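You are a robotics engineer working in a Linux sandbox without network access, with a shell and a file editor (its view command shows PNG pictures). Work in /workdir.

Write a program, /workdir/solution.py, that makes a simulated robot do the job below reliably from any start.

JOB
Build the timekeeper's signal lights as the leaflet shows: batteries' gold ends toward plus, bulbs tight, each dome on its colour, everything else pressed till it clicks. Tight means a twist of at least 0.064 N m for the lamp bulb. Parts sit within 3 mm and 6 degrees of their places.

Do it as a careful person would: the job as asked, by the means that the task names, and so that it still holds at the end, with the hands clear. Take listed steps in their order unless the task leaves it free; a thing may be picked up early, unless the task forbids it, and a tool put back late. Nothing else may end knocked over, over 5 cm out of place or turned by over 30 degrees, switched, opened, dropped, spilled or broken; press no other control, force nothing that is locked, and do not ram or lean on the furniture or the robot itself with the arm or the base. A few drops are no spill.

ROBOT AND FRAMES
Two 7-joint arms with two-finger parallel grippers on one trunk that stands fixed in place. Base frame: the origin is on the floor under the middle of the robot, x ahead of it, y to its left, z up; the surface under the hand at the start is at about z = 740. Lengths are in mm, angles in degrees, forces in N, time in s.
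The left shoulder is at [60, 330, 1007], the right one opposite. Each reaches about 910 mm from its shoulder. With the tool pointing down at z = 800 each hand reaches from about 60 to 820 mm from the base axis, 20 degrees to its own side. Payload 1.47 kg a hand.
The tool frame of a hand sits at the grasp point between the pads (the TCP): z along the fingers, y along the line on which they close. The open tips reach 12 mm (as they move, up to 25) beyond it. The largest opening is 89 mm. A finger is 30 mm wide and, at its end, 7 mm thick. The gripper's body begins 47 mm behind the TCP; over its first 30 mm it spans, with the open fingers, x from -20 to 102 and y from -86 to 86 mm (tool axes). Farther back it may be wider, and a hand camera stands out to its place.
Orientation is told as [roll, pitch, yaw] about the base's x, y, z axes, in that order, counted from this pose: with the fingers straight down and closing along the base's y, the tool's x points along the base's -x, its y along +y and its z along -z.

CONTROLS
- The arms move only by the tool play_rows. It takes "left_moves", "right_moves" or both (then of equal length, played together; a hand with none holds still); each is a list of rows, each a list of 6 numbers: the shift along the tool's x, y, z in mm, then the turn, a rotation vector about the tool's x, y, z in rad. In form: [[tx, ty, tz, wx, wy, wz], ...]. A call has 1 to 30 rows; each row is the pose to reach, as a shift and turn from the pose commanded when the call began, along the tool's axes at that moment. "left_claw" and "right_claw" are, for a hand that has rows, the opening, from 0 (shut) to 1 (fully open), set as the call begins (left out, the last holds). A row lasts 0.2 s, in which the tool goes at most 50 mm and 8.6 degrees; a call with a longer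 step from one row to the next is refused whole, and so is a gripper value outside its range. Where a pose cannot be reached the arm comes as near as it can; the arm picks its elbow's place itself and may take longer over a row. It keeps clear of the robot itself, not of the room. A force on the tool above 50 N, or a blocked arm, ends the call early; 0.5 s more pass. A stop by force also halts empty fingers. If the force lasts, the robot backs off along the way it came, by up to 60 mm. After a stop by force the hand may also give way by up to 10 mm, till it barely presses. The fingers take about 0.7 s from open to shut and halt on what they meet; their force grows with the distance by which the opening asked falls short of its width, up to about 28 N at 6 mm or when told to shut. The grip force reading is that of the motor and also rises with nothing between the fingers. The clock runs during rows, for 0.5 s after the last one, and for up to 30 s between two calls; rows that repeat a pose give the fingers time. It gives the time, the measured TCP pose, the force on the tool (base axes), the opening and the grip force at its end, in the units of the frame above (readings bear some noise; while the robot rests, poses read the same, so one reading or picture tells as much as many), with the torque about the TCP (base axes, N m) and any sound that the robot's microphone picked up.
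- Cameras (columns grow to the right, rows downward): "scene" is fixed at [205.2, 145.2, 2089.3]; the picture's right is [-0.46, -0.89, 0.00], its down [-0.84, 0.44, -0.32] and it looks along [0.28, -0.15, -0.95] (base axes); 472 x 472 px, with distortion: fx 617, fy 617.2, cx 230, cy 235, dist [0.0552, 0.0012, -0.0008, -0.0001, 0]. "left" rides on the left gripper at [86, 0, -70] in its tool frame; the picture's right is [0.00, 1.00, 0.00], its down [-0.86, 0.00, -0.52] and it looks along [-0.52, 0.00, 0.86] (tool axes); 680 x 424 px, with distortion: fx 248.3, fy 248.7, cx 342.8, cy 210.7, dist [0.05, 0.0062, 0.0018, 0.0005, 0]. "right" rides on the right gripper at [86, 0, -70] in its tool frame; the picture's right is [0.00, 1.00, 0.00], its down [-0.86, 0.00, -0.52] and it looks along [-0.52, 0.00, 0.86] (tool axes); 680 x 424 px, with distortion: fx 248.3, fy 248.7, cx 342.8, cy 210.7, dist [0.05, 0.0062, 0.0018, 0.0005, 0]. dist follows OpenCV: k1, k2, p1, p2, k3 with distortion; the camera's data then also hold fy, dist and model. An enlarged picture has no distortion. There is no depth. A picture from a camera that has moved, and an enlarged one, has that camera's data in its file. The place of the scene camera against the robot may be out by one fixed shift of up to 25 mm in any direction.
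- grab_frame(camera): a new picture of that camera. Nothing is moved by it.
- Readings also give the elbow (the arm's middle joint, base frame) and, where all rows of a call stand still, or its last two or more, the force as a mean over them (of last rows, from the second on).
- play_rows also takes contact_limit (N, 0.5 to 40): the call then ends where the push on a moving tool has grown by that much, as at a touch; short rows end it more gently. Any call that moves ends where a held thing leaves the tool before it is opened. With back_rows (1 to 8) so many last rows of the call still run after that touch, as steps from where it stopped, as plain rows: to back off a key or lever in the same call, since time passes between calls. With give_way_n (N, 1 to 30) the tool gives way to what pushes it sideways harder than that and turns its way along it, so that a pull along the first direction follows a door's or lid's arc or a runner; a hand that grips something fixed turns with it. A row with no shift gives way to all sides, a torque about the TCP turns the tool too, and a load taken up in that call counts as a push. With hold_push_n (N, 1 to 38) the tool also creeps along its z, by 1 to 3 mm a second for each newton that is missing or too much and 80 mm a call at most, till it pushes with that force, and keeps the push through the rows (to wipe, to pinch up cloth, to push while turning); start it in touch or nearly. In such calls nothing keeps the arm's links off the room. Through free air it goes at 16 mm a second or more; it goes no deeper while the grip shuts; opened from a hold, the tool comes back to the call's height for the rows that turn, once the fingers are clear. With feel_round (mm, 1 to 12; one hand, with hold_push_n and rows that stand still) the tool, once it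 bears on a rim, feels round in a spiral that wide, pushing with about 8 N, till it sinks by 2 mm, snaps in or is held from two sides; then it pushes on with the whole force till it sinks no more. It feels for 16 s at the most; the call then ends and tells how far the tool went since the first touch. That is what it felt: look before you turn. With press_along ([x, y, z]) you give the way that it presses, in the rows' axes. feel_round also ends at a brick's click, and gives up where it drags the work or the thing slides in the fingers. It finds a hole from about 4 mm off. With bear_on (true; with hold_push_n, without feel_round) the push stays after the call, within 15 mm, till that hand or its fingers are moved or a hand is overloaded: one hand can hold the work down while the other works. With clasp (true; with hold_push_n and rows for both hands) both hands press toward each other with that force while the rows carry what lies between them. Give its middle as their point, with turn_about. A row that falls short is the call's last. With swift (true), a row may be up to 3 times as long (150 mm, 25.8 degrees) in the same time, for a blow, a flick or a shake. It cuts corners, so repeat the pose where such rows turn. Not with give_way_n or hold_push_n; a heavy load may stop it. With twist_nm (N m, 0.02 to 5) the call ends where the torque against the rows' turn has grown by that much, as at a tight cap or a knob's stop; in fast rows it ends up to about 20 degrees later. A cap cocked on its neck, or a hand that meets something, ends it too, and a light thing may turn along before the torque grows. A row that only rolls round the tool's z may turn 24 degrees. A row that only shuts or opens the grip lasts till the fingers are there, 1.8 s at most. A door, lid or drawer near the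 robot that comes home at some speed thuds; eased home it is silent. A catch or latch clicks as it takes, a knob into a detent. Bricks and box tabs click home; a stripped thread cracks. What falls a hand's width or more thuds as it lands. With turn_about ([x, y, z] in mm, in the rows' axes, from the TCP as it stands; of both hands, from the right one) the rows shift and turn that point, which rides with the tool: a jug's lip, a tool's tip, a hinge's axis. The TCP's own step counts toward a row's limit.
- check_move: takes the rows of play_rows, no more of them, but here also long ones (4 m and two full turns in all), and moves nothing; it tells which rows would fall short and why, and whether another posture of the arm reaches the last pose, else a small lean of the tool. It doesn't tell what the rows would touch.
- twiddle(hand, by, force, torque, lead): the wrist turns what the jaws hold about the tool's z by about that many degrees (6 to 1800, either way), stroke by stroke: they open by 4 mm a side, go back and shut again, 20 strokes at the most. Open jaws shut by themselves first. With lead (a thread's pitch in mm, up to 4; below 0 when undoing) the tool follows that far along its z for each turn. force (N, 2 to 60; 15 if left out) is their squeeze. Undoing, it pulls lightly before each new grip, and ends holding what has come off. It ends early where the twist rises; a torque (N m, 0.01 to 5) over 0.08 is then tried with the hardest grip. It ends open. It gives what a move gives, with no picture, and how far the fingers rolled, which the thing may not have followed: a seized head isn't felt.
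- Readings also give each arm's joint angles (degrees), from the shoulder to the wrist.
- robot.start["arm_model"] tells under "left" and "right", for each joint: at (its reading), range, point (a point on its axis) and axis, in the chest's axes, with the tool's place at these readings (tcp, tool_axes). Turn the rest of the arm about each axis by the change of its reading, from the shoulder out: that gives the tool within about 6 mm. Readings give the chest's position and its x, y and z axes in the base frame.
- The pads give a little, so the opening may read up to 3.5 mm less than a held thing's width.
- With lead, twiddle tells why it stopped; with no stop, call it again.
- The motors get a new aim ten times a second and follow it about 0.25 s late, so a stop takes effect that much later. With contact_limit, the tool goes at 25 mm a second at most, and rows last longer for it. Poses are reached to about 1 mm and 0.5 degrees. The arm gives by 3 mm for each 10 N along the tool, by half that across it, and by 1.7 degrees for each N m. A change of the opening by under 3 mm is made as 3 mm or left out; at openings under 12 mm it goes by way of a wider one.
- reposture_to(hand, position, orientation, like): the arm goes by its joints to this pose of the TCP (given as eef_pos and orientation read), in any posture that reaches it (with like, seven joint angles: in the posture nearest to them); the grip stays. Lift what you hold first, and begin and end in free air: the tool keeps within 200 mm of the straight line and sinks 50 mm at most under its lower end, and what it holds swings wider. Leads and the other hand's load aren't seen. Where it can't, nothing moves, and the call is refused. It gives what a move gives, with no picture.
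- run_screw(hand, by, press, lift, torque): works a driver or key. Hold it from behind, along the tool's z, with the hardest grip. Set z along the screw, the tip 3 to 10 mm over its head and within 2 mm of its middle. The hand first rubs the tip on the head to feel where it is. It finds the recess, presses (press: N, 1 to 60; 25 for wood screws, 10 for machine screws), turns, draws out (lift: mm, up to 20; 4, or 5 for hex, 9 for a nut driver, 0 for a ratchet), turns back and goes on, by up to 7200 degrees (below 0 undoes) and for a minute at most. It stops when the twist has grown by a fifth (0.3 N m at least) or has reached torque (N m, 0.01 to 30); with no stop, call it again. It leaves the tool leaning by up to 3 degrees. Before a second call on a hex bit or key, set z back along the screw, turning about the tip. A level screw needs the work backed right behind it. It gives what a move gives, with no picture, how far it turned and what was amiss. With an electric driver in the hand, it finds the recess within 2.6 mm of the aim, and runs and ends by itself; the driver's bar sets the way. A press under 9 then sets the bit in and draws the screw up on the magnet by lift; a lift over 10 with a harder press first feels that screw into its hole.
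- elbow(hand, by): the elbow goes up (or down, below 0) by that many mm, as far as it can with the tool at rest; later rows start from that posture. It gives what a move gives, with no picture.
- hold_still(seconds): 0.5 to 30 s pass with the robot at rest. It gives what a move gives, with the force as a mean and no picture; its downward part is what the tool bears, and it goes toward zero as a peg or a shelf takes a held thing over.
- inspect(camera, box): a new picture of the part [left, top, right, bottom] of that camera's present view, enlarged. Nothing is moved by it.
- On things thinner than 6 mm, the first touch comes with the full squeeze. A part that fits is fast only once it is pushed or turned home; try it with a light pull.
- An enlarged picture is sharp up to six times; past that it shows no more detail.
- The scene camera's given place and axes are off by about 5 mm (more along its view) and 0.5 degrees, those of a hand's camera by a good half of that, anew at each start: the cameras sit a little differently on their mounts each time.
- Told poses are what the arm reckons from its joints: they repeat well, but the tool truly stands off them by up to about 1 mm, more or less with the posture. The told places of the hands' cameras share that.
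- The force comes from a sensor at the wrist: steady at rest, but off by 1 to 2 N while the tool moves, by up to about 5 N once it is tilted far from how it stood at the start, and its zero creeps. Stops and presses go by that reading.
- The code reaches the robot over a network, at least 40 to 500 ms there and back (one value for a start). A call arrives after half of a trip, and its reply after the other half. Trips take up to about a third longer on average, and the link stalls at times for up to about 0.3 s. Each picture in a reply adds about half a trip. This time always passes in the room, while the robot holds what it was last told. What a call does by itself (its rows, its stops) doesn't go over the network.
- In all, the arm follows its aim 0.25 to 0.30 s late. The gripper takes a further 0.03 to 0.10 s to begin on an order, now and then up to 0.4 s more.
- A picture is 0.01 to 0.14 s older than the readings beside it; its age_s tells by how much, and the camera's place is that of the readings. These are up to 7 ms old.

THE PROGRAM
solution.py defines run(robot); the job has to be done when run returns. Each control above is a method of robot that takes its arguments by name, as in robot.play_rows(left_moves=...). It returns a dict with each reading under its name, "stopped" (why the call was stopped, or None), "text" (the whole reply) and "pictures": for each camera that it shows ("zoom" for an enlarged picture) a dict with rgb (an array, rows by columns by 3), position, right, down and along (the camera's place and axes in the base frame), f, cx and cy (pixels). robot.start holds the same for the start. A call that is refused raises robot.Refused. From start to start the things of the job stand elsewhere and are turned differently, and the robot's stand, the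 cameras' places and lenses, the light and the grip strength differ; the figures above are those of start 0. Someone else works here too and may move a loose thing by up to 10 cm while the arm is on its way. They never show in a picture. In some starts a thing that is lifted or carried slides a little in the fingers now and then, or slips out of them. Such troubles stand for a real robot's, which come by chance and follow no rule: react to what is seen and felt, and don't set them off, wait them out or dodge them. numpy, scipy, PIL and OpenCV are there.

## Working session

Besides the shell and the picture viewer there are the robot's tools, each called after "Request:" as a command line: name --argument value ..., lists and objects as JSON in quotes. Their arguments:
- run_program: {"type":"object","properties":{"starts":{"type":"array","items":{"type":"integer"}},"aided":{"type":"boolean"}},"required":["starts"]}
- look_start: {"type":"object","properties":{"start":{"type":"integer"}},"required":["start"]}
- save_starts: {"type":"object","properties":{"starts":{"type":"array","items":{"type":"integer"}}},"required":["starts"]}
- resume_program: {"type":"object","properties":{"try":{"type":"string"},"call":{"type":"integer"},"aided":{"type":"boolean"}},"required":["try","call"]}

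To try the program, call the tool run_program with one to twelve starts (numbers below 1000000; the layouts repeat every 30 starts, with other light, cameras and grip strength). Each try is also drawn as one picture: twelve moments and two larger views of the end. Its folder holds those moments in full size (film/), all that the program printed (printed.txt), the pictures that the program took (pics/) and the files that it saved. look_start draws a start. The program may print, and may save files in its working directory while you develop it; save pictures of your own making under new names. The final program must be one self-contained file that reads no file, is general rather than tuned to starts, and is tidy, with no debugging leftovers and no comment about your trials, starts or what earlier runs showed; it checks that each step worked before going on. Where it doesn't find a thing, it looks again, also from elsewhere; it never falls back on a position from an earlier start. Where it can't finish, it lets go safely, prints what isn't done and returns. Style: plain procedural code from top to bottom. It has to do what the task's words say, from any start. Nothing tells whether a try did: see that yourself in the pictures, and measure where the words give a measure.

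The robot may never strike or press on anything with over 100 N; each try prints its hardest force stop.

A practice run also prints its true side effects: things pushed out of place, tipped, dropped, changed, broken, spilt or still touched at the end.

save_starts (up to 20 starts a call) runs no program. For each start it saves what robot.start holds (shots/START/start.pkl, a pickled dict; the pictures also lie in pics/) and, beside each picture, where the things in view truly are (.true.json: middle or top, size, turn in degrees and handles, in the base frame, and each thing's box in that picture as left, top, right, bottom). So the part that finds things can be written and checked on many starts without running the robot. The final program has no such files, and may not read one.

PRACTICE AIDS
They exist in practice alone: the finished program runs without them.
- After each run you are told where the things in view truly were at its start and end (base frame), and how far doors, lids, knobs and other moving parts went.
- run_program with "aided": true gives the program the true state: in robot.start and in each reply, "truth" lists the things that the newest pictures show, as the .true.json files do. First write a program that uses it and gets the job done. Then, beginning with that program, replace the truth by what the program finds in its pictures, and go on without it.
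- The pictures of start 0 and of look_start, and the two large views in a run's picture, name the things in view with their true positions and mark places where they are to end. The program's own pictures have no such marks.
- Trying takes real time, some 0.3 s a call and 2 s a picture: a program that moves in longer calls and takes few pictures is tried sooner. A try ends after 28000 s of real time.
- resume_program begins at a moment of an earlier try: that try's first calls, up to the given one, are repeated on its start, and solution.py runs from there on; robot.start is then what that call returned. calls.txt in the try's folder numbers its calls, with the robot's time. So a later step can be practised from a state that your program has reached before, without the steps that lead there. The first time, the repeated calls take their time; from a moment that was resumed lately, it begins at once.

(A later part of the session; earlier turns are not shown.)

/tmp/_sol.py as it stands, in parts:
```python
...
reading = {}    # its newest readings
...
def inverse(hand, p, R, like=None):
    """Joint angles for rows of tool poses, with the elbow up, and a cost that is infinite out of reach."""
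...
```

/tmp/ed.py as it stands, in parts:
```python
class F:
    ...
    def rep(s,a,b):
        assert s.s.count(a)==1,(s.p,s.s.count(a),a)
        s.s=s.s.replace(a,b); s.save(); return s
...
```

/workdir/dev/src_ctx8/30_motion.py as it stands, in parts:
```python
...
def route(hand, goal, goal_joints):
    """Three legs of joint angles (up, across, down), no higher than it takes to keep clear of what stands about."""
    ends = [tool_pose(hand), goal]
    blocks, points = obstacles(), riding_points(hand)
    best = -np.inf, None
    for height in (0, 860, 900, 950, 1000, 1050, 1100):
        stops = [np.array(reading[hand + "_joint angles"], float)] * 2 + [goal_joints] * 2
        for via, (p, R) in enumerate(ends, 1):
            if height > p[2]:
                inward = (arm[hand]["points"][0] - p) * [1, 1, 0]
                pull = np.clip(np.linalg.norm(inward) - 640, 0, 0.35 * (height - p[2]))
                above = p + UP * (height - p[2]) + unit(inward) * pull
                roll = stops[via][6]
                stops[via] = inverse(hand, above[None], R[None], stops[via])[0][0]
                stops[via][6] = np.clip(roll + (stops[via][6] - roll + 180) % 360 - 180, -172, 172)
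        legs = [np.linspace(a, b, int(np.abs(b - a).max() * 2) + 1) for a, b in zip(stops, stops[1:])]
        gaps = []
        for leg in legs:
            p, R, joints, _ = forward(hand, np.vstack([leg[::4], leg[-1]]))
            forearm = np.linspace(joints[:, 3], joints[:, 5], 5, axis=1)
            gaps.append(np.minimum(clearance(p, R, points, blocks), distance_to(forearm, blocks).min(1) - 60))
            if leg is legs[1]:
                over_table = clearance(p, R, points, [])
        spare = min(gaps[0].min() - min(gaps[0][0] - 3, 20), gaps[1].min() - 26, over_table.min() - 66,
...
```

```bash
cd /workdir; python3 - <<'EOF'
exec(open('/workdir/dev/ed.py').read())
f=F('src/30_motion.py')
f.rep('''    best = -np.inf, None
    for height in (0, 860, 900, 950, 1000, 1050, 1100):
        stops = [np.array(reading[hand + "_joint angles"], float)] * 2 + [goal_joints] * 2
''','''    stops = [np.array(reading[hand + "_joint angles"], float)] * 2 + [goal_joints] * 2
    best = -np.inf, None
    for height in (0, 860, 900, 950, 1000, 1050, 1100):
''')
f.rep('''                roll = stops[via][6]
                stops[via] = inverse(hand, above[None], R[None], stops[via])[0][0]
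                stops[via][6] = np.clip(roll + (stops[via][6] - roll + 180) % 360 - 180, -172, 172)
''','''                (higher,), (cost,) = inverse(hand, above[None], R[None], stops[via])
                higher[6] = np.clip(stops[via][6] + (higher[6] - stops[via][6] + 180) % 360 - 180, -172, 172)
                if np.abs(higher - stops[via]).max() < (70 if np.isfinite(cost) else 25):
                    stops[via] = higher
''')
EOF
for s in 45:707:850 46:714:860 42:763:900; do IFS=: read a b c <<< $s; echo == $a; awk -v b=$b -v c=$c '/^  #/{n=substr($1,2)+0} n>=b&&n<=c' runs/035_start$a/log.txt | grep -vE "travel|CHART|case ok|close_in|fit fit_in_hand|fit fit_loose" | cut -c1-190 | head -50; done
```

```text
== 45
  #708 1881s <module>/recover play r [477.3  14.4 940. ] F[ 0.5  1.3 -0.3] op 0.0   J62,17,-8,106,-44,67,116
  PLAN reflector [ 448.5 -213.8  748. ] cost 9 right to_seat True lean 0/0 [608.1  15.9 786. ]
  #780 2082s bring/take play r [ 448.1 -214.6  812.4] F[ 0.2  1.2 -0.2] op 55.2   J14,3,2,141,0,34,-55
  #781 2085s bring/take play r [ 449.  -214.5  772.6] F[ 0.5  1.2 -0.3] op 55.2 {'contact_limit': 6}  J14,9,2,142,0,27,-55
  #782 2087s bring/take play r [ 449.1 -214.5  772.8] F[ 0.3  1.  -0.3] op 40.1   J14,9,2,142,0,27,-55
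  #783 2089s bring/take play r [ 448.4 -214.6  822.5] F[ 0.2  0.9 -0.7] op 40.1   J13,1,2,141,0,36,-55
  #788 2097s set_in_seat/line_up play r [607.9  12.9 844.7] F[ 0.3  0.7 -0.2] op 40.1   J33,41,-1,77,0,61,122
  #791 2099s set_in_seat/line_up play r [607.1  12.  847.7] F[ 0.1  1.  -0.5] op 40.1   J33,41,-1,76,0,62,122
  #792 2102s bring/set_in_seat play r [608.   12.2 831.8] F[0.2 0.3 1.1] op 40.1 {'contact_limit': 5} ['stopped in row 14 (right hand): the force on the tool changed by as much as was asked;
    height over 16.5
  #793 2111s bring/set_in_seat play r [606.2  14.3 823.6] F[0.8 1.3 1.8] op 39.6 {'hold_push_n': 12, 'feel_round': 4} ['the right tool went since the first touch: [-3.0, 2.6, -7.9]', 'stoppe
    height over 8.3
    height over 8.3
  #794 2113s bring/set_in_seat play r [606.5  14.7 867.4] F[ 0.   0.8 -0.5] op 39.6   J34,40,-2,76,0,63,122
  #797 2115s set_in_seat/line_up play r [607.8  14.2 846.9] F[ 0.4  1.  -0.4] op 39.6   J37,47,-4,67,-4,70,125
  #800 2117s set_in_seat/line_up play r [607.8  14.2 847.1] F[ 0.3  1.  -0.2] op 39.6   J37,46,-4,67,-4,70,125
  #801 2120s bring/set_in_seat play r [607.8  14.1 830.7] F[0.3 1.1 0.3] op 39.6 {'contact_limit': 5} ['stopped in row 14 (right hand): the force on the tool changed by as much as was asked;
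    height over 15.5
  #802 2127s bring/set_in_seat play r [607.   17.2 823.7] F[0.3 1.1 1. ] op 39.6 {'hold_push_n': 12, 'feel_round': 4} ['the right tool went since the first touch: [-1.5, 2.7, -6.8]', 'stoppe
    height over 8.5
    height over 8.5
  #803 2129s bring/set_in_seat play r [607.2  17.2 866.9] F[ 0.2  1.  -0.5] op 39.6   J37,46,-4,65,-3,74,125
!!! Setback: the reflector does not go into its seat
  #804 2130s <module>/recover play r [607.9  17.6 900.9] F[ 0.3  0.8 -0.5] op 39.6   J37,45,-5,61,-3,79,124
  #807 2139s put_aside/set_down play r [310.3 -60.6 771.8] F[0.1 1.  0.2] op 39.6 {'contact_limit': 4} ['stopped in row 22 (right hand): the force on the tool changed by as much as was asked
  #808 2141s set_down/let_go play r [310.3 -60.5 771.8] F[ 0.1  1.2 -0.2] op 54.7   J46,6,3,146,-17,31,125
  #809 2143s set_down/let_go play r [310.3 -59.9 817.4] F[ 0.   0.9 -0.2] op 54.7   J46,-1,4,145,-13,40,121
  PLAN reflector [312.  -63.7 748. ] cost 10 left to_seat True lean 0/0 [607.   14.5 786. ]
  #821 2166s bring/take play l [312.1 -63.4 812.7] F[-0.6 -0.6  0.9] op 55.2   J55,13,1,128,0,38,-2
  #822 2169s bring/take play l [312.1 -63.1 772.6] F[-1.2 -0.6  0.7] op 55.2 {'contact_limit': 6}  J55,18,2,129,-1,32,-2
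  #823 2170s bring/take play l [312.1 -63.1 772.8] F[-1.  -0.5  0.7] op 39.6   J55,18,2,129,-1,32,-2
  #824 2172s bring/take play l [311.8 -63.  823. ] F[-0.7 -0.9  0.8] op 39.6   J54,11,2,128,0,39,-2
  #829 2178s set_in_seat/line_up play l [607.6  15.4 843.2] F[-0.5 -0.6  0.9] op 39.6   J29,38,1,83,0,58,-60
  #832 2180s set_in_seat/line_up play l [607.4  13.8 845.3] F[-0.8 -0.3  1. ] op 39.6   J29,38,0,82,0,59,-59
  #833 2184s bring/set_in_seat play l [607.5  14.1 823.2] F[-0.9 -0.7  1.2] op 39.6 {'contact_limit': 5} ['stopped in row 18 (left hand): the force on the tool changed by as much as was aske
    height over 10.3
  #834 2199s bring/set_in_seat play l [608.1  13.6 822.6] F[-1.  -0.2  1.2] op 39.6 {'hold_push_n': 12, 'feel_round': 4} ['the left tool went since the first touch: [0.3, -0.5, -0.7]', 'stop
    height over 9.7
    height over 9.7
  #835 2201s bring/set_in_seat play l [608.3  13.4 864. ] F[-0.6 -0.8  0.7] op 39.6   J29,38,1,78,-1,64,-56
  #838 2203s set_in_seat/line_up play l [607.3  14.8 843.6] F[-0.8 -0.4  0.9] op 39.6   J27,38,2,83,0,57,-60
  #841 2205s set_in_seat/line_up play l [607.5  13.4 845.7] F[-0.5 -0.4  0. ] op 39.6   J27,38,2,83,0,58,-59
  #842 2208s bring/set_in_seat play l [607.9  13.7 830.4] F[-0.7  0.   0.6] op 39.6 {'contact_limit': 5} ['stopped in row 13 (left hand): the force on the tool changed by as much as was aske
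    height over 16.5
  #843 2211s bring/set_in_seat play l [607.3  14.1 822.6] F[-0.2 -0.1  2.2] op 39.6 {'hold_push_n': 12, 'feel_round': 4} ['the left tool went since the first touch: [-0.7, 0.7, -7.9]', 'stop
    height over 8.7
    height over 8.7
  #844 2213s bring/set_in_seat play l [606.8  13.8 865.9] F[-0.5 -0.6  0.8] op 39.6   J27,38,2,79,0,63,-58
!!! Setback: the reflector does not go into its seat
  #845 2214s <module>/recover play l [606.7  14.3 900. ] F[-0.6 -0.6  0.9] op 39.6   J27,36,3,77,0,67,-58
== 46
  #715 1854s <module>/recover play r [527.1  63.1 939.8] F[ 0.2 -0.4  1.5] op 0.0   J63,31,-12,87,-39,69,110
  #779 2061s locate_on_case/set_opening play l [528.6 -95.6 929.8] F[-0.4  0.9  1.2] op 88.3   J65,37,-13,79,-36,72,108
  #784 2073s locate_on_case/set_opening play r [ 645.3 -139.1  929.6] F[ 0.2 -0.1  1.1] op 88.8   J-7,34,14,85,37,70,-110
  FALLEN reflector 0.81 at [ 46.4   7.9 786.5] tilt 2 est-true [0.9 0.1 0.5] tilt 0
  PLAN reflector [630.9 -62.9 786.5] cost 17 right to_seat True lean 2/0 [658.7 -16.1 786. ]
  #796 2125s bring/take play r [627.9 -64.  850.1] F[ 0.  -0.1  1.2] op 54.8   J24,35,0,87,0,55,-81
  #797 2128s bring/take play r [629.3 -63.2 810.5] F[ 0.4 -0.1  1.1] op 54.8 {'contact_limit': 6}  J24,39,0,88,0,50,-81
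  #798 2130s bring/take play r [629.6 -63.1 810.8] F[0.5 0.  3.6] op 40.8   J24,39,0,88,0,50,-81
  #799 2132s bring/take play r [629.9 -63.2 860.6] F[ 0.1 -0.1  0.8] op 40.8   J24,35,0,86,0,56,-81
  #803 2140s set_in_seat/line_up play r [658.1 -16.4 847.3] F[-1.6 -0.4  7.2] op 40.8   J28,48,-1,65,1,65,117
  #806 2142s set_in_seat/line_up play r [658.3 -17.4 847.6] F[-0.9  0.9  6.5] op 40.8   J28,48,-1,66,1,65,116
  #807 2143s bring/set_in_seat play r [658.4 -17.6 847.8] F[0.1 1.1 2.3] op 40.8 {'contact_limit': 5} ['stopped in row 4 (right hand): the force on the tool changed by as much as was asked; 
    height over 35.9
  #808 2161s bring/set_in_seat play r [659.8 -13.  845.8] F[-3.1 -2.8  9.8] op 39.7 {'hold_push_n': 12, 'feel_round': 4} ['the right tool went since the first touch: [1.4, 4.3, -1.8]'] J28,4
  #809 2163s set_in_seat/ease_off play r [658.6 -12.3 846.5] F[0.1 0.2 1.2] op 39.7 {'hold_push_n': 1.5}  J28,48,-1,65,2,65,117
    height over 34.6
    height over 34.6
  #810 2164s bring/set_in_seat play r [659.2 -12.3 864.7] F[0.  0.1 1.1] op 39.7   J28,47,-1,63,2,67,117
  #813 2167s set_in_seat/line_up play r [659.1 -20.7 845.6] F[1.1 1.1 3.9] op 39.7   J25,45,0,71,6,60,112
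  #816 2169s set_in_seat/line_up play r [658.8 -20.3 845.5] F[1.4 1.3 4.7] op 39.7   J25,45,0,72,6,59,112
  #817 2171s bring/set_in_seat play r [659.  -20.9 845.8] F[0.8 0.8 3.4] op 39.7 {'contact_limit': 5} ['stopped in row 5 (right hand): the force on the tool changed by as much as was asked; 
    height over 35.2
  #818 2185s bring/set_in_seat play r [650.  -18.9 828.4] F[0.  0.3 1.7] op 39.7 {'hold_push_n': 12, 'feel_round': 4} ['the right tool went since the first touch: [-9.3, 1.8, -17.0]', 'stopp
    height over 17.8
    height over 17.8
  #819 2187s bring/set_in_seat play r [650.4 -19.1 861.9] F[0.2 0.2 1.1] op 39.7   J26,43,0,73,6,61,112
!!! Setback: the reflector does not go into its seat
  #820 2189s <module>/recover play r [649.8 -19.1 900.7] F[ 0.3 -0.1  1.1] op 39.7   J26,41,0,69,6,66,113
  #823 2198s put_aside/set_down play r [443.3 114.6 770.4] F[ 0.2 -0.1  1.5] op 39.7 {'contact_limit': 4} ['stopped in row 21 (right hand): the force on the tool changed by as much as was as
  #824 2200s set_down/let_go play r [443.3 114.6 770.4] F[0.2 0.1 1.1] op 54.8   J47,40,1,91,-1,53,4
  #825 2202s set_down/let_go play r [442.7 114.6 815.7] F[0.2 0.1 1. ] op 54.8   J47,36,2,90,-1,59,4
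  PLAN reflector [442.3 113.1 747.9] cost 9 right to_seat True lean 0/0 [656.6 -17.1 786. ]
  #835 2218s bring/take play r [442.2 113.3 812.4] F[ 0.4 -0.2  1.3] op 54.8   J48,32,1,99,0,48,34
  #836 2221s bring/take play r [442.2 112.9 772. ] F[0.2 0.1 1.4] op 54.8 {'contact_limit': 6}  J48,36,1,99,0,43,34
  #837 2223s bring/take play r [442.3 112.9 772.2] F[0.2 0.  1.5] op 39.7   J48,36,1,99,0,43,34
  #838 2225s bring/take play r [442.3 113.4 822.7] F[0.1 0.1 0.9] op 39.7   J47,31,1,98,0,49,34
  #843 2231s set_in_seat/line_up play r [658.1 -17.1 842. ] F[0.2 0.2 1.2] op 39.7   J27,49,0,65,0,65,87
  #846 2234s set_in_seat/line_up play r [659.1 -18.2 844.1] F[0.3 0.  1.3] op 39.7   J27,48,0,65,0,65,87
  #847 2237s bring/set_in_seat play r [658.7 -17.5 829.1] F[ 0.1 -0.1  1.2] op 39.7 {'contact_limit': 5} ['stopped in row 14 (right hand): the force on the tool changed by as much as was ask
    height over 17.0
  #848 2245s bring/set_in_seat play r [657.1 -18.4 825.8] F[-0.2  0.2  2.7] op 39.7 {'hold_push_n': 12, 'feel_round': 4} ['the right tool went since the first touch: [-1.0, -0.8, -0.3]', 'st
    height over 13.7
    height over 13.7
  #849 2247s bring/set_in_seat play r [657.1 -18.1 863.4] F[0.1 0.  1.1] op 39.7   J27,46,0,66,0,66,87
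  #852 2249s set_in_seat/line_up play r [659.3 -18.6 843.5] F[0.4 0.  1.2] op 39.7   J28,48,0,66,0,64,87
  #855 2252s set_in_seat/line_up play r [659.3 -18.5 843.5] F[ 0.3 -0.2  1.2] op 39.7   J28,48,-1,65,0,65,88
  #856 2255s bring/set_in_seat play r [659.8 -18.1 829.9] F[ 0.3 -0.1  2. ] op 39.7 {'contact_limit': 5} ['stopped in row 13 (right hand): the force on the tool changed by as much as was ask
    height over 18.0
  #857 2267s bring/set_in_seat play r [657.3 -18.1 824.8] F[ 0.2 -0.3  2.1] op 39.7 {'hold_push_n': 12, 'feel_round': 4} ['the right tool went since the first touch: [-3.0, -0.2, -5.1]', 'st
    height over 12.9
== 42
  #764 2392s <module>/recover play r [477.1  64.6 940.4] F[-1.1  0.1  0.2] op 0.0   J66,25,-10,94,-40,71,115
  PLAN reflector [ 741.2 -210.5  748.1] cost 9 right to_seat True lean 0/0 [607.5  66.6 786. ]
  #835 2610s bring/take play r [ 741.3 -210.9  812.2] F[ 0.3 -0.6  1.3] op 55.2   J10,55,0,58,0,66,83
  #836 2612s bring/take play r [ 741.3 -210.7  771.9] F[ 0.4 -0.5  1.3] op 55.2 {'contact_limit': 6}  J10,59,0,59,0,62,83
  #837 2614s bring/take play r [ 741.8 -210.3  773.1] F[ 0.5 -0.4  3.5] op 39.6   J10,58,0,59,0,61,83
  #838 2616s bring/take play r [ 741.  -211.3  822.1] F[ 0.5 -0.4  1.2] op 39.6   J10,54,0,58,0,66,83
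  #843 2622s set_in_seat/line_up play r [608.9  62.6 840. ] F[ 2.8 -0.9  3. ] op 39.6   J36,48,-2,66,1,64,124
  #846 2624s set_in_seat/line_up play r [608.   61.7 841.8] F[ 2.8 -0.7  3. ] op 39.6   J37,48,-2,66,1,65,124
  #847 2626s bring/set_in_seat play r [608.8  61.4 840.3] F[ 2.8 -1.   3.2] op 39.6 {'contact_limit': 5} ['stopped in row 4 (right hand): the force on the tool changed by as much as was aske
    height over 31.4
  #848 2641s bring/set_in_seat play r [617.9  64.9 825.9] F[ 0.7 -0.7  2.6] op 39.6 {'hold_push_n': 12, 'feel_round': 4} ['the right tool went since the first touch: [8.0, 3.0, -11.2]', 'sto
    height over 17.0
    height over 17.0
  #849 2642s bring/set_in_seat play r [618.2  64.7 860.4] F[ 0.5 -0.4  1.3] op 39.6   J36,53,-2,54,2,74,121
  #852 2645s set_in_seat/line_up play r [607.4  61.9 840.9] F[ 0.5 -0.4  1.5] op 39.6   J37,48,-2,66,2,65,124
  #855 2647s set_in_seat/line_up play r [607.5  61.9 840.9] F[ 0.5 -0.3  1.4] op 39.6   J37,48,-2,66,2,65,124
  #856 2649s bring/set_in_seat play r [608.9  61.8 838.4] F[ 2.3 -0.8  2.3] op 39.6 {'contact_limit': 5} ['stopped in row 6 (right hand): the force on the tool changed by as much as was aske
    height over 29.5
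  #857 2662s bring/set_in_seat play r [614.2  73.3 831.1] F[2.1 1.9 9.8] op 39.6 {'hold_push_n': 12, 'feel_round': 4} ['the right tool went since the first touch: [4.5, 11.4, -5.0]'] J36,55,
  #858 2665s set_in_seat/ease_off play r [615.3  70.8 832.7] F[ 0.4 -0.4  1.3] op 39.6 {'hold_push_n': 1.5}  J36,54,-2,56,2,70,122
    height over 23.8
    height over 23.8
  #859 2666s bring/set_in_seat play r [614.3  70.4 860.8] F[ 0.6 -0.4  1.4] op 39.6   J36,53,-2,54,2,74,122
!!! Setback: the reflector does not go into its seat
  #860 2668s <module>/recover play r [614.9  70.8 900.1] F[ 0.5 -0.4  1.2] op 39.6   J36,52,-2,48,2,80,122
  #864 2680s put_aside/set_down play r [ 632.  -411.4  768.4] F[ 0.2 -0.5  2.2] op 39.6 {'contact_limit': 4} ['stopped in row 21 (right hand): the force on the tool changed by as much as was
  #865 2682s set_down/let_go play r [ 631.9 -411.4  768.5] F[ 0.3 -0.6  1.6] op 54.7   J-7,35,0,102,0,42,21
  #866 2684s set_down/let_go play r [ 631.9 -411.5  813.4] F[ 0.5 -0.4  1.5] op 54.7   J-7,30,0,101,0,47,21
  PLAN reflector [ 631.9 -411.1  748. ] cost 9 right to_seat True lean 0/0 [606.8  64.7 786. ]
  #876 2701s bring/take play r [ 631.5 -410.8  812.4] F[ 0.4 -0.5  1.5] op 54.7   J-8,30,0,101,0,47,-53
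  #877 2704s bring/take play r [ 631.5 -411.   772.3] F[ 0.5 -0.5  1.5] op 54.7 {'contact_limit': 6}  J-8,35,0,102,0,42,-52
  #878 2706s bring/take play r [ 631.3 -411.   772.2] F[ 0.4 -0.5  1.6] op 40.7   J-8,35,0,102,0,42,-52
  #879 2708s bring/take play r [ 631.5 -410.9  822.3] F[ 0.3 -0.4  1.3] op 40.7   J-8,30,0,100,0,49,-53
  #885 2718s set_in_seat/line_up play r [607.3  64.2 844.1] F[ 0.4 -0.7  1.4] op 40.7   J37,49,-2,64,1,66,94
  #888 2720s set_in_seat/line_up play r [606.4  63.9 844.3] F[ 0.5 -0.7  1.4] op 40.7   J37,48,-2,65,1,66,94
  #889 2722s bring/set_in_seat play r [607.1  63.5 840.1] F[ 0.2 -0.5  2.2] op 40.7 {'contact_limit': 5} ['stopped in row 7 (right hand): the force on the tool changed by as much as was aske
    height over 27.7
  #890 2739s bring/set_in_seat play r [607.6  65.2 839.7] F[0.7 0.6 8.2] op 40.7 {'hold_push_n': 12, 'feel_round': 4} ['the right tool went since the first touch: [-0.6, 1.2, -0.3]'] J36,49,
  #891 2742s set_in_seat/ease_off play r [606.8  63.3 840.9] F[ 0.3 -0.8  1.3] op 40.7 {'hold_push_n': 1.5}  J37,48,-2,66,1,65,93
    height over 28.5
    height over 28.5
  #892 2743s bring/set_in_seat play r [606.6  63.2 864.8] F[ 0.4 -0.7  1.4] op 40.7   J37,47,-2,64,1,68,93
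  #895 2746s set_in_seat/line_up play r [606.7  63.3 845.3] F[ 0.4 -0.7  1.2] op 40.7   J36,48,-2,65,2,66,93
  #898 2748s set_in_seat/line_up play r [606.8  63.3 845.5] F[ 0.4 -0.8  1.1] op 40.7   J36,48,-2,65,2,66,93
  #899 2750s bring/set_in_seat play r [607.4  64.1 840.1] F[ 0.3 -0.5  1.8] op 40.7 {'contact_limit': 5} ['stopped in row 8 (right hand): the force on the tool changed by as much as was aske
    height over 27.2
  #900 2768s bring/set_in_seat play r [607.3  64.5 839.7] F[ 1.1 -1.2  9.5] op 40.7 {'hold_push_n': 12, 'feel_round': 4} ['the right tool went since the first touch: [-0.3, 0.8, -0.3]'] J36,
```

```bash
cd /workdir; for s in 42:95:310 45:270:530 41:278:500; do IFS=: read a b c <<< $s; echo == $a; awk -v b=$b -v c=$c '/^  #/{n=substr($1,2)+0} n>=b&&n<=c' runs/035_start$a/log.txt | grep -E "FALLEN|PLAN|!!!|/stroke|make_gr|bring/take" | grep -v travel | sed -E "s/J[-0-9,]+$//; s/\['stopped in row ([0-9]+).*/STOP\1/" | cut -c1-150 | head -42; done
```

```text
== 42
  FALLEN cover 0.83 at [-44.4   3.3 803.1] tilt 155 est-true [1.2 1.5 0.1] tilt 146
  PLAN cover [576.2  28.5 803.1] cost inf left to_seat True lean 29/165 [529.7  33.9 795. ]
  #179 493s drag_clear/stroke play l [586.9  28.2 852.9] F[-0.7  0.9  1. ] op 0.0 {'contact_limit': 3} STOP14
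  #180 494s drag_clear/stroke play l [587.   28.1 852.8] F[-0.3  0.8  2.4] op 0.0   
  #181 498s drag_clear/stroke play l [558.3  28.6 856.9] F[2.1 1.6 7.8] op 0.0 {'contact_limit': 8}  
  #182 501s drag_clear/stroke play l [555.7  28.6 896.5] F[-0.5  0.8  0.3] op 0.0   
  FALLEN cover 0.85 at [-44.4   1.3 802.7] tilt 153 est-true [ 0.   1.5 -0.3] tilt 147
  PLAN cover [574.   28.5 802.7] cost inf left to_seat True lean 30/165 [529.6  34.  795. ]
  #196 565s drag_clear/stroke play l [585.   29.5 852.4] F[-0.3  0.5  0.8] op 0.0 {'contact_limit': 3} STOP14
  #197 567s drag_clear/stroke play l [585.2  29.2 852.4] F[-0.1  0.4  2.5] op 0.0   
  #198 570s drag_clear/stroke play l [568.2  29.7 854.4] F[-0.5 -0.3  0.3] op 0.0 {'contact_limit': 8} STOP14
  #199 573s drag_clear/stroke play l [568.5  30.1 900.3] F[0.  0.2 0.4] op 0.0   
  FALLEN cover 0.84 at [-44.4   0.6 801.9] tilt 155 est-true [-0.7  1.3 -1.1] tilt 148
  PLAN cover [573.3  28.3 801.9] cost inf left to_seat True lean 28/165 [529.5  34.  795. ]
  #215 639s drag_clear/stroke play l [586.   89.  851.5] F[0.1 1.1 0.7] op 0.0 {'contact_limit': 3} STOP14
  #216 640s drag_clear/stroke play l [585.6  89.5 851.2] F[-0.6  1.7  3. ] op 0.0   
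  #217 645s drag_clear/stroke play l [553.2  89.3 851. ] F[ 0.3  1.2 -0.1] op 0.0 {'contact_limit': 8}  
  #218 648s drag_clear/stroke play l [552.9  89.4 895.7] F[0.3 0.9 0. ] op 0.0   
  FALLEN cover 0.81 at [-46.2   0.5 803.3] tilt 78 est-true [1.2 1.2 5.3] tilt 170
  PLAN cover [573.2  30.2 803.3] cost inf left to_seat True lean 102/165 [529.4  33.8 795. ]
  #233 715s drag_clear/stroke play l [586.8  91.  840.7] F[-0.1  1.   1.4] op 0.0 {'contact_limit': 3} STOP17
  #234 716s drag_clear/stroke play l [586.8  91.2 840.4] F[0.1 1.4 2.4] op 0.0   
  #235 721s drag_clear/stroke play l [554.3  90.7 839.8] F[0.1 0.8 0.3] op 0.0 {'contact_limit': 8}  
  #236 724s drag_clear/stroke play l [554.2  90.9 884.3] F[ 0.1  0.9 -0.4] op 0.0   
!!! Setback: no grip takes the cover to its seat
  FALLEN cover 0.83 at [-42.   -7.6 797.4] tilt 177 est-true [-1.1  0.9  0.4] tilt 172
  PLAN cover [564.9  25.9 797.4] cost inf left to_seat True lean 16/165 [529.4  33.9 795. ]
  #251 791s drag_clear/stroke play l [585.  -35.7 840.7] F[0.  0.9 1.3] op 0.0 {'contact_limit': 3} STOP16
  #252 792s drag_clear/stroke play l [584.6 -35.2 840.6] F[-0.1  0.6  2.4] op 0.0   
  #253 797s drag_clear/stroke play l [552.3 -35.1 839.3] F[0.2 0.8 0.4] op 0.0 {'contact_limit': 8}  
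  #254 799s drag_clear/stroke play l [552.8 -35.4 884.9] F[0.  0.9 0.4] op 0.0   
  FALLEN cover 0.84 at [-44.4  -7.4 797.4] tilt 177 est-true [-0.7  1.4  0.4] tilt 172
  PLAN cover [565.3  28.4 797.4] cost inf left to_seat True lean 16/165 [529.2  33.9 795. ]
  #268 864s drag_clear/stroke play l [584.2 -33.2 840.7] F[-0.2  0.7  1.5] op 0.0 {'contact_limit': 3} STOP16
  #269 865s drag_clear/stroke play l [584.2 -33.5 840.5] F[-0.1  0.4  2.6] op 0.0   
  #270 870s drag_clear/stroke play l [552.3 -33.4 839.2] F[-0.1  0.8  0.4] op 0.0 {'contact_limit': 8}  
  #271 872s drag_clear/stroke play l [552.2 -32.6 884.7] F[-0.1  1.   0.4] op 0.0   
  FALLEN cover 0.81 at [-46.7  -6.6 797.7] tilt 173 est-true [0.2 1.7 0.7] tilt 172
  PLAN cover [566.2  30.7 797.7] cost inf left to_seat True lean 17/165 [529.4  33.8 795. ]
  #286 937s drag_clear/stroke play l [583.4 -30.5 840.5] F[-0.4  0.9  1.1] op 0.0 {'contact_limit': 3} STOP16
  #287 938s drag_clear/stroke play l [583.5 -30.7 840.3] F[-0.3  0.6  2.1] op 0.0   
  #288 943s drag_clear/stroke play l [551.5 -31.  838.9] F[-0.3  1.   0.7] op 0.0 {'contact_limit': 8}  
== 45
  FALLEN cover 0.91 at [  8.6 -15.2 803.5] tilt 130 est-true [ 0.7  0.6 -0.5] tilt 129
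  PLAN cover [557.7 -75.4 803.5] cost inf left to_seat True lean 51/165 [530.3 -16.3 795. ]
  #347 882s drag_clear/stroke play l [561.1 -14.8 854.9] F[-0.6 -0.9  0.7] op 0.0 {'contact_limit': 3} STOP14
  #348 884s drag_clear/stroke play l [560.  -15.2 855.1] F[-0.6 -0.5  2.5] op 0.0   
  #349 888s drag_clear/stroke play l [528.3 -15.1 853.7] F[-0.5 -0.5  0.3] op 0.0 {'contact_limit': 8}  
  #350 891s drag_clear/stroke play l [527.9 -14.8 898.9] F[-0.6 -0.4 -0.1] op 0.0   
  FALLEN cover 0.89 at [  6.7  -9.1 805. ] tilt 133 est-true [1.5 0.7 1. ] tilt 135
  PLAN cover [564.5 -73.3 805. ] cost inf left to_seat True lean 49/165 [529.8 -16.8 795. ]
  #365 952s drag_clear/stroke play l [557.9 -13.2 854.6] F[-1.  -0.8  1. ] op 0.0 {'contact_limit': 3} STOP14
  #366 953s drag_clear/stroke play l [557.9 -13.3 854.5] F[-0.8 -0.6  2.1] op 0.0   
  #367 958s drag_clear/stroke play l [525.3 -13.9 853.7] F[-0.5 -0.8  0.3] op 0.0 {'contact_limit': 8}  
  #368 960s drag_clear/stroke play l [525.4 -13.9 898.7] F[-0.4 -0.7  0.1] op 0.0   
  FALLEN cover 0.90 at [  4.1  -4.1 803.2] tilt 138 est-true [ 0.4  0.2 -0.8] tilt 136
  PLAN cover [569.4 -70.8 803.2] cost inf left to_seat True lean 44/165 [530.1 -16.8 795. ]
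  #382 1020s drag_clear/stroke play l [565.2 -71.3 854.7] F[-0.7 -0.4  0.2] op 0.0 {'contact_limit': 3} STOP14
  #383 1021s drag_clear/stroke play l [565.4 -71.2 854.7] F[-0.3 -0.5  1.8] op 0.0   
  #384 1024s drag_clear/stroke play l [580.3 -66.8 855. ] F[-0.5 -1.   3.2] op 0.0 {'contact_limit': 8} STOP13
  #385 1028s drag_clear/stroke play l [579.6 -67.2 898.1] F[-0.7 -0.5  0.3] op 0.0   
  FALLEN cover 0.90 at [  3.2  -2.6 803.9] tilt 137 est-true [ 0.4  0.1 -0.1] tilt 139
  PLAN cover [570.4 -69.9 803.9] cost inf left to_seat True lean 45/165 [530.1 -16.9 795. ]
  #399 1090s drag_clear/stroke play l [558.2 -10.1 854.3] F[-0.8 -0.6  0.3] op 0.0 {'contact_limit': 3} STOP14
  #400 1091s drag_clear/stroke play l [558.6 -10.  854. ] F[-0.5 -0.9  2.2] op 0.0   
  #401 1096s drag_clear/stroke play l [526.7 -18.6 853.1] F[-0.6 -1.1  0.1] op 0.0 {'contact_limit': 8}  
  #402 1098s drag_clear/stroke play l [527.1 -18.5 897.4] F[-0.9 -0.8 -0.1] op 0.0   
!!! Setback: no grip takes the cover to its seat
  FALLEN cover 0.87 at [  3.2  -3.6 806.1] tilt 136 est-true [0.9 1.1 2.1] tilt 140
  PLAN cover [569.9 -69.9 806.1] cost inf left to_seat True lean 46/165 [529.8 -16.8 795. ]
  #419 1160s drag_clear/stroke play l [566.8 -70.6 853.9] F[-1.3 -0.5  0.8] op 0.0 {'contact_limit': 3} STOP14
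  #420 1162s drag_clear/stroke play l [567.  -70.7 853.8] F[-0.8 -0.8  1.8] op 0.0   
  #421 1165s drag_clear/stroke play l [582.  -66.7 854.6] F[-1.4 -1.1  2.9] op 0.0 {'contact_limit': 8} STOP14
  #422 1168s drag_clear/stroke play l [581.6 -66.4 897.8] F[-1.  -0.8  0.3] op 0.0   
  FALLEN cover 0.86 at [  3.6  -3.8 800.5] tilt 157 est-true [ 0.2  0.6 -0.5] tilt 157
  PLAN cover [569.2 -70.4 800.5] cost inf left to_seat True lean 26/165 [530.  -16.9 795. ]
  #438 1232s drag_clear/stroke play l [557.8 -10.  848.1] F[-0.5 -0.9  0.7] op 0.0 {'contact_limit': 3} STOP14
  #439 1234s drag_clear/stroke play l [557.   -9.2 847.9] F[-1.  -1.   0.2] op 0.0   
  #440 1238s drag_clear/stroke play l [524.9  -9.1 847.2] F[-1.5 -0.3  0. ] op 0.0 {'contact_limit': 8}  
  #441 1241s drag_clear/stroke play l [525.2  -9.7 892.6] F[-0.7 -0.8  0.3] op 0.0   
  FALLEN cover 0.93 at [  5.9  -4.3 801.2] tilt 158 est-true [1.2 1.4 0.2] tilt 157
  PLAN cover [569.2 -72.6 801.2] cost inf left to_seat True lean 26/165 [529.9 -16.7 795. ]
  #458 1306s drag_clear/stroke play l [559.5 -11.5 846. ] F[-0.8 -0.7 -0.4] op 0.0 {'contact_limit': 3} STOP15
  #459 1307s drag_clear/stroke play l [560.  -11.7 846.3] F[-0.7 -0.5  0.8] op 0.0   
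  #460 1312s drag_clear/stroke play l [527.9 -11.5 846.4] F[-1.  -0.8  0.7] op 0.0 {'contact_limit': 8}  
== 41
  FALLEN cover 0.96 at [ 50.  -20.3 804.9] tilt 136 est-true [0.6 1.9 0.9] tilt 139
  PLAN cover [616.6  -5.1 804.9] cost inf left to_seat True lean 45/165 [595.5  95.6 795. ]
  #356 885s drag_clear/stroke play l [626.   55.6 854.4] F[-0.9 -0.4  2.2] op 0.0 {'contact_limit': 3} STOP14
  #357 886s drag_clear/stroke play l [625.9  55.6 854.3] F[-0.5 -0.5  1.7] op 0.0   
  #358 891s drag_clear/stroke play l [594.9  63.9 852.8] F[-0.2  0.  -0.4] op 0.0 {'contact_limit': 8}  
  #359 894s drag_clear/stroke play l [595.   64.  898.1] F[-0.2  0.3 -0.7] op 0.0   
  FALLEN cover 0.96 at [ 47.3 -10.9 804.2] tilt 137 est-true [1.  1.1 0.2] tilt 140
  PLAN cover [626.   -2.9 804.2] cost inf left to_seat True lean 45/165 [595.2  95.2 795. ]
  #375 956s drag_clear/stroke play l [623.5  58.  854.1] F[-0.2 -0.1  0. ] op 0.0 {'contact_limit': 3} STOP14
  #376 957s drag_clear/stroke play l [623.6  58.  854. ] F[-0.1 -0.1  1.5] op 0.0   
  #377 961s drag_clear/stroke play l [591.4  57.7 852.9] F[-0.2  0.2 -0.1] op 0.0 {'contact_limit': 8}  
  #378 964s drag_clear/stroke play l [591.2  58.1 897.9] F[ 0.  -0.1 -0.4] op 0.0   
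  FALLEN cover 0.96 at [ 47.6 -11.  805.2] tilt 138 est-true [0.5 1.  1.2] tilt 140
  PLAN cover [626.5  -3.  805.2] cost inf left to_seat True lean 44/165 [594.8  94.7 795. ]
  #394 1025s drag_clear/stroke play l [624.2  57.3 854.1] F[0. 0. 0.] op 0.0 {'contact_limit': 3} STOP14
  #395 1026s drag_clear/stroke play l [623.7  57.8 854. ] F[ 0.2 -0.8  1.1] op 0.0   
  #396 1031s drag_clear/stroke play l [591.5  58.2 852.6] F[ 0.2 -0.1 -0.4] op 0.0 {'contact_limit': 8}  
  #397 1033s drag_clear/stroke play l [591.1  57.5 898.5] F[ 0.4  0.2 -0.3] op 0.0   
  FALLEN cover 0.96 at [ 48.7 -10.7 803.6] tilt 142 est-true [ 1.   0.6 -0.4] tilt 141
  PLAN cover [627.   -4.4 803.6] cost inf left to_seat True lean 41/165 [595.5  94.9 795. ]
  #414 1093s drag_clear/stroke play l [622.4  56.3 853.9] F[-0.2  0.  -0.1] op 0.0 {'contact_limit': 3} STOP14
  #415 1094s drag_clear/stroke play l [622.3  56.3 853.8] F[-0.4  0.2  1.5] op 0.0   
  #416 1099s drag_clear/stroke play l [589.8  56.8 852.7] F[ 0.3  0.3 -0.3] op 0.0 {'contact_limit': 8}  
  #417 1102s drag_clear/stroke play l [589.5  56.5 897.1] F[ 0.  -0.3 -0.5] op 0.0   
!!! Setback: no grip takes the cover to its seat
  FALLEN cover 0.96 at [ 49.1 -10.4 804.4] tilt 139 est-true [1.3 1.3 0.4] tilt 142
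  PLAN cover [627.3  -4.7 804.4] cost inf left to_seat True lean 43/165 [595.6  94.5 795. ]
  #433 1164s drag_clear/stroke play l [623.8  56.9 853.7] F[0.4 0.3 0.5] op 0.0 {'contact_limit': 3} STOP14
  #434 1165s drag_clear/stroke play l [623.7  56.6 853.6] F[-0.2  0.7  1.8] op 0.0   
  #435 1169s drag_clear/stroke play l [591.8  56.7 852.6] F[ 0.3  0.  -0.2] op 0.0 {'contact_limit': 8}  
  #436 1172s drag_clear/stroke play l [591.8  57.1 897.6] F[ 0.2  0.1 -0.4] op 0.0   
  FALLEN cover 0.96 at [ 49.2  -9.  804.4] tilt 139 est-true [0.6 1.1 0.4] tilt 142
  PLAN cover [627.6  -4.9 804.4] cost inf left to_seat True lean 43/165 [595.7  94.7 795. ]
  #451 1236s drag_clear/stroke play l [623.4  -3.9 853.6] F[0.  0.5 1. ] op 0.0 {'contact_limit': 3} STOP14
  #452 1237s drag_clear/stroke play l [623.5  -3.9 853.3] F[0.2 0.5 1.9] op 0.0   
  #453 1242s drag_clear/stroke play l [590.9  -4.5 852.6] F[ 0.3  0.1 -0.4] op 0.0 {'contact_limit': 8}  
  #454 1245s drag_clear/stroke play l [591.   -4.6 896.8] F[ 0.4  0.4 -0.2] op 0.0   
  FALLEN cover 0.93 at [ 49.   -8.8 801.1] tilt 154 est-true [0.1 0.3 0.1] tilt 157
  PLAN cover [628.1  -4.7 801.1] cost 178 left to_seat False lean 50/45 [450.  380.  801.3]
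  #471 1305s bring/take play l [649.7   2.7 858.6] F[ 0.9  0.4 -0.3] op 54.7   
  #472 1308s bring/take play l [636.4   4.2 820.6] F[ 1.1  0.2 -0.2] op 54.7 {'contact_limit': 6}  
  #473 1310s bring/take play l [636.1   4.4 820.7] F[ 1.   0.8 -0.1] op 41.6   
```

```bash
cd /workdir; for s in 41:1214:1520 43:1334:1570; do IFS=: read a b c <<< $s; echo == $a; awk -v b=$b -v c=$c '/^  #/{n=substr($1,2)+0} n>=b&&n<=c' runs/035_start$a/log.txt | grep -E "FALLEN|PLAN|!!!|/stroke|make_gr|bring/take|fit close_in" | grep -v travel | sed -E "s/J[-0-9,]+$//; s/\['stopped in row ([0-9]+).*/STOP\1/" | cut -c1-150 | head -42; done; ls runs/035_start41/v12[89]* runs/035_start41/v14[78]*
```

```text
== 41
  FALLEN bulb 0.57 at [ 73.2  69.3 787.9] tilt 69 est-true [  32.  -154.5  -21.1] tilt 0
  PLAN bulb [706.  -29.5 787.9] cost 177 left to_seat False lean 54/61 [ 440.  -130.   751.6]
    fit close_in bulb d[-0.1 -0.3 -0. ] rot 0.4 edge 0.48 seen 1.00 est-true [  32. -155.  -21.] tilt 0
  #1299 3247s bring/take play l [715.7  -6.9 847.6] F[0.6 0.1 0.1] op 42.8   
  #1300 3250s bring/take play l [708.8  -8.5 819.1] F[ 0.6 -0.1  1.6] op 42.8 {'contact_limit': 6} STOP11
!!! Setback: the fingers did not get down beside the bulb
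  FALLEN bulb 0.56 at [ 65.2  68.6 789.9] tilt 62 est-true [  31.5 -146.7  -19.1] tilt 0
  PLAN bulb [705.5 -21.7 789.9] cost 156 right to_seat False lean 13/16 [ 660.  -290.   751.6]
    fit close_in bulb d[ 0.6 -1.  -0. ] rot 0.0 edge 0.24 seen 1.00 est-true [  33.6 -149.9  -19.2] tilt 0
!!! Setback: the bulb is not between the fingers
  FALLEN bulb 0.62 at [ 67.4  68.7 789.6] tilt 67 est-true [  31.6 -149.3  -19.4] tilt 0
  PLAN bulb [705.6 -24.3 789.6] cost 59 left to_seat True lean 7/60 [672.7  44.  809. ]
    fit close_in bulb d[ 0.1 -0.6  0. ] rot 0.2 edge 0.49 seen 1.00 est-true [  33.2 -152.   -19.3] tilt 0
  #1403 3512s bring/take play l [706.4  -7.3 850.9] F[ 0.6  0.5 -0.6] op 42.0   
  #1404 3514s bring/take play l [706.9  -7.6 822.1] F[0.8 0.9 0.4] op 42.0 {'contact_limit': 6} STOP11
!!! Setback: the fingers did not get down beside the bulb
  FALLEN bulb 0.60 at [ 68.   68.3 791.2] tilt 67 est-true [  31.  -149.4  -17.8] tilt 0
  #1482 3698s drag_clear/stroke play l [700.4 -11.4 815.6] F[0.2 0.6 1.3] op 0.0 {'contact_limit': 3} STOP23
  #1483 3699s drag_clear/stroke play l [700.6 -11.5 815.5] F[-0.5  0.8  3.1] op 0.0   
  #1484 3701s drag_clear/stroke play l [700.3 -15.5 815.8] F[-0.2 -0.1  2.3] op 0.0 {'contact_limit': 8} STOP4
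!!!   [1484] stroke STOP4
  #1485 3703s drag_clear/stroke play l [700.8 -14.5 860.9] F[ 0.3  0.8 -0.3] op 0.0   
  FALLEN bulb 0.62 at [ 64.6  67.9 792.7] tilt 68 est-true [  30.9 -146.2  -16.3] tilt 0
  PLAN bulb [704.9 -21.2 792.7] cost 53 left to_seat True lean 53/15 [672.6  44.3 809. ]
    fit close_in bulb d[ 0.4 -0.   0. ] rot 0.5 edge 0.33 seen 1.00 est-true [  31.9 -146.5  -16.1] tilt 0
!!! Setback: the bulb is not between the fingers
  FALLEN bulb 0.63 at [ 64.5  68.2 792.5] tilt 68 est-true [  30.9 -146.4  -16.5] tilt 0
  PLAN bulb [704.9 -21.4 792.5] cost 58 left to_seat True lean 23/45 [672.9  43.9 809. ]
    fit close_in bulb d[ 0.6 -1.4 -0. ] rot 0.2 edge 0.35 seen 1.00 est-true [  32.5 -148.7  -16.6] tilt 0
!!! Setback: the bulb is not between the fingers
!!! STEP FAILED the bulb could not be fitted
!!! Stopped: the bulb could not be fitted
!!! Not done: bulb, bulb, dome, dome, dome
!!! end clock 3822 real 7247
== 43
!!! Setback: the bulb is not where it was
  FALLEN bulb 0.60 at [ 74.5 -16.7 792.2] tilt 65 est-true [0.2 1.5 2.2] tilt 76
  PLAN bulb [ 606.2 -142.5  792.2] cost inf left to_seat True lean 130/165 [ 658.  -148.4  809. ]
  #1484 3910s drag_clear/stroke play l [ 605.  -150.7  830.7] F[ 2.2 -1.1  0.8] op 0.0 {'contact_limit': 3} STOP18
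  #1485 3911s drag_clear/stroke play l [ 604.8 -151.1  830.5] F[ 1.9 -1.   2. ] op 0.0   
  #1486 3916s drag_clear/stroke play l [ 676.  -109.8  830.1] F[ 2.1 -1.1  0.2] op 0.0 {'contact_limit': 8}  
  #1487 3919s drag_clear/stroke play l [ 673.9 -108.8  873.9] F[ 2.2 -0.8  0.1] op 0.0   
  FALLEN bulb 0.69 at [ 72.9  -7.3 791.5] tilt 74 est-true [ 0.3 -1.   1.5] tilt 76
  PLAN bulb [ 615.3 -141.   791.5] cost inf left to_seat True lean 121/165 [ 657.7 -149.7  809. ]
  #1507 3994s drag_clear/stroke play r [ 620.3 -153.4  831.1] F[ 0.  -0.3  3. ] op 0.0 {'contact_limit': 3} STOP18
  #1508 3995s drag_clear/stroke play r [ 619.5 -153.6  831.3] F[ 0.1 -0.2  4.7] op 0.0   
  #1509 4000s drag_clear/stroke play r [637.3 -88.4 830.1] F[-0.3 -1.   2.4] op 0.0 {'contact_limit': 8} STOP20
  #1510 4002s drag_clear/stroke play r [637.4 -88.5 875.3] F[ 0.1 -0.1  1.9] op 0.0   
  FALLEN bulb 0.71 at [ 46.3 -10.3 790.8] tilt 82 est-true [ 0.6 -0.2  0.8] tilt 76
  PLAN bulb [ 612.6 -114.2  790.8] cost inf left to_seat True lean 113/165 [ 657.4 -150.   809. ]
  #1528 4071s drag_clear/stroke play r [ 619.3 -126.8  831.1] F[0.1 0.1 2.4] op 0.0 {'contact_limit': 3} STOP18
  #1529 4072s drag_clear/stroke play r [ 619.4 -126.7  831.1] F[-0.4  0.2  4.1] op 0.0   
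  #1530 4078s drag_clear/stroke play r [ 618.5 -203.9  830. ] F[-0.3  0.1  2.7] op 0.0 {'contact_limit': 8}  
  #1531 4080s drag_clear/stroke play r [ 619.  -204.1  874.4] F[ 0.6 -0.1  2.2] op 0.0   
  FALLEN bulb 0.61 at [ 20.4 -12.  790.3] tilt 73 est-true [0.8 0.2 0.3] tilt 76
  PLAN bulb [610.8 -87.8 790.3] cost 117 right to_seat False lean 3/1 [440.   10.  751.6]
    fit close_in bulb d[-0.   0.1 -0. ] rot 0.2 edge 0.87 seen 1.00 est-true [ 1.1 -0.4  0.5] tilt 76
  #1550 4148s bring/take play r [621.2 -91.2 849.5] F[0.3 0.  2.3] op 42.0   
  #1551 4151s bring/take play r [621.3 -89.7 809.8] F[-0.2  0.3  2.2] op 42.0 {'contact_limit': 6}  
  #1552 4153s bring/take play r [621.2 -89.7 809.8] F[0.  0.2 2.5] op 27.5   
  #1553 4155s bring/take play r [621.3 -89.6 860. ] F[ 0.2 -0.1  2. ] op 27.5   
!!! Setback: no grip takes the bulb to its seat
  PLAN bulb [439.9   9.5 751.6] cost 55 right to_seat True lean 31/45 [ 657.8 -149.3  809. ]
    fit close_in bulb d[-0.6 -0.6 -0. ] rot 0.1 edge 1.00 seen 1.00 est-true [ 1.2 -0.5  0.4] tilt 76
  #1569 4185s bring/take play r [453.7  23.8 812.8] F[0.9 0.  2.2] op 42.5   
  #1570 4188s bring/take play r [453.8  23.8 772.4] F[ 0.2 -0.1  2.2] op 42.5 {'contact_limit': 6}  
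runs/035_start41/v1281.pkl
runs/035_start41/v1283.pkl
runs/035_start41/v1286.pkl
runs/035_start41/v1292.pkl
runs/035_start41/v1295.pkl
runs/035_start41/v1298.pkl
runs/035_start41/v1470.pkl
runs/035_start41/v1475.pkl
runs/035_start41/v1479.pkl
runs/035_start41/v1489.pkl
```

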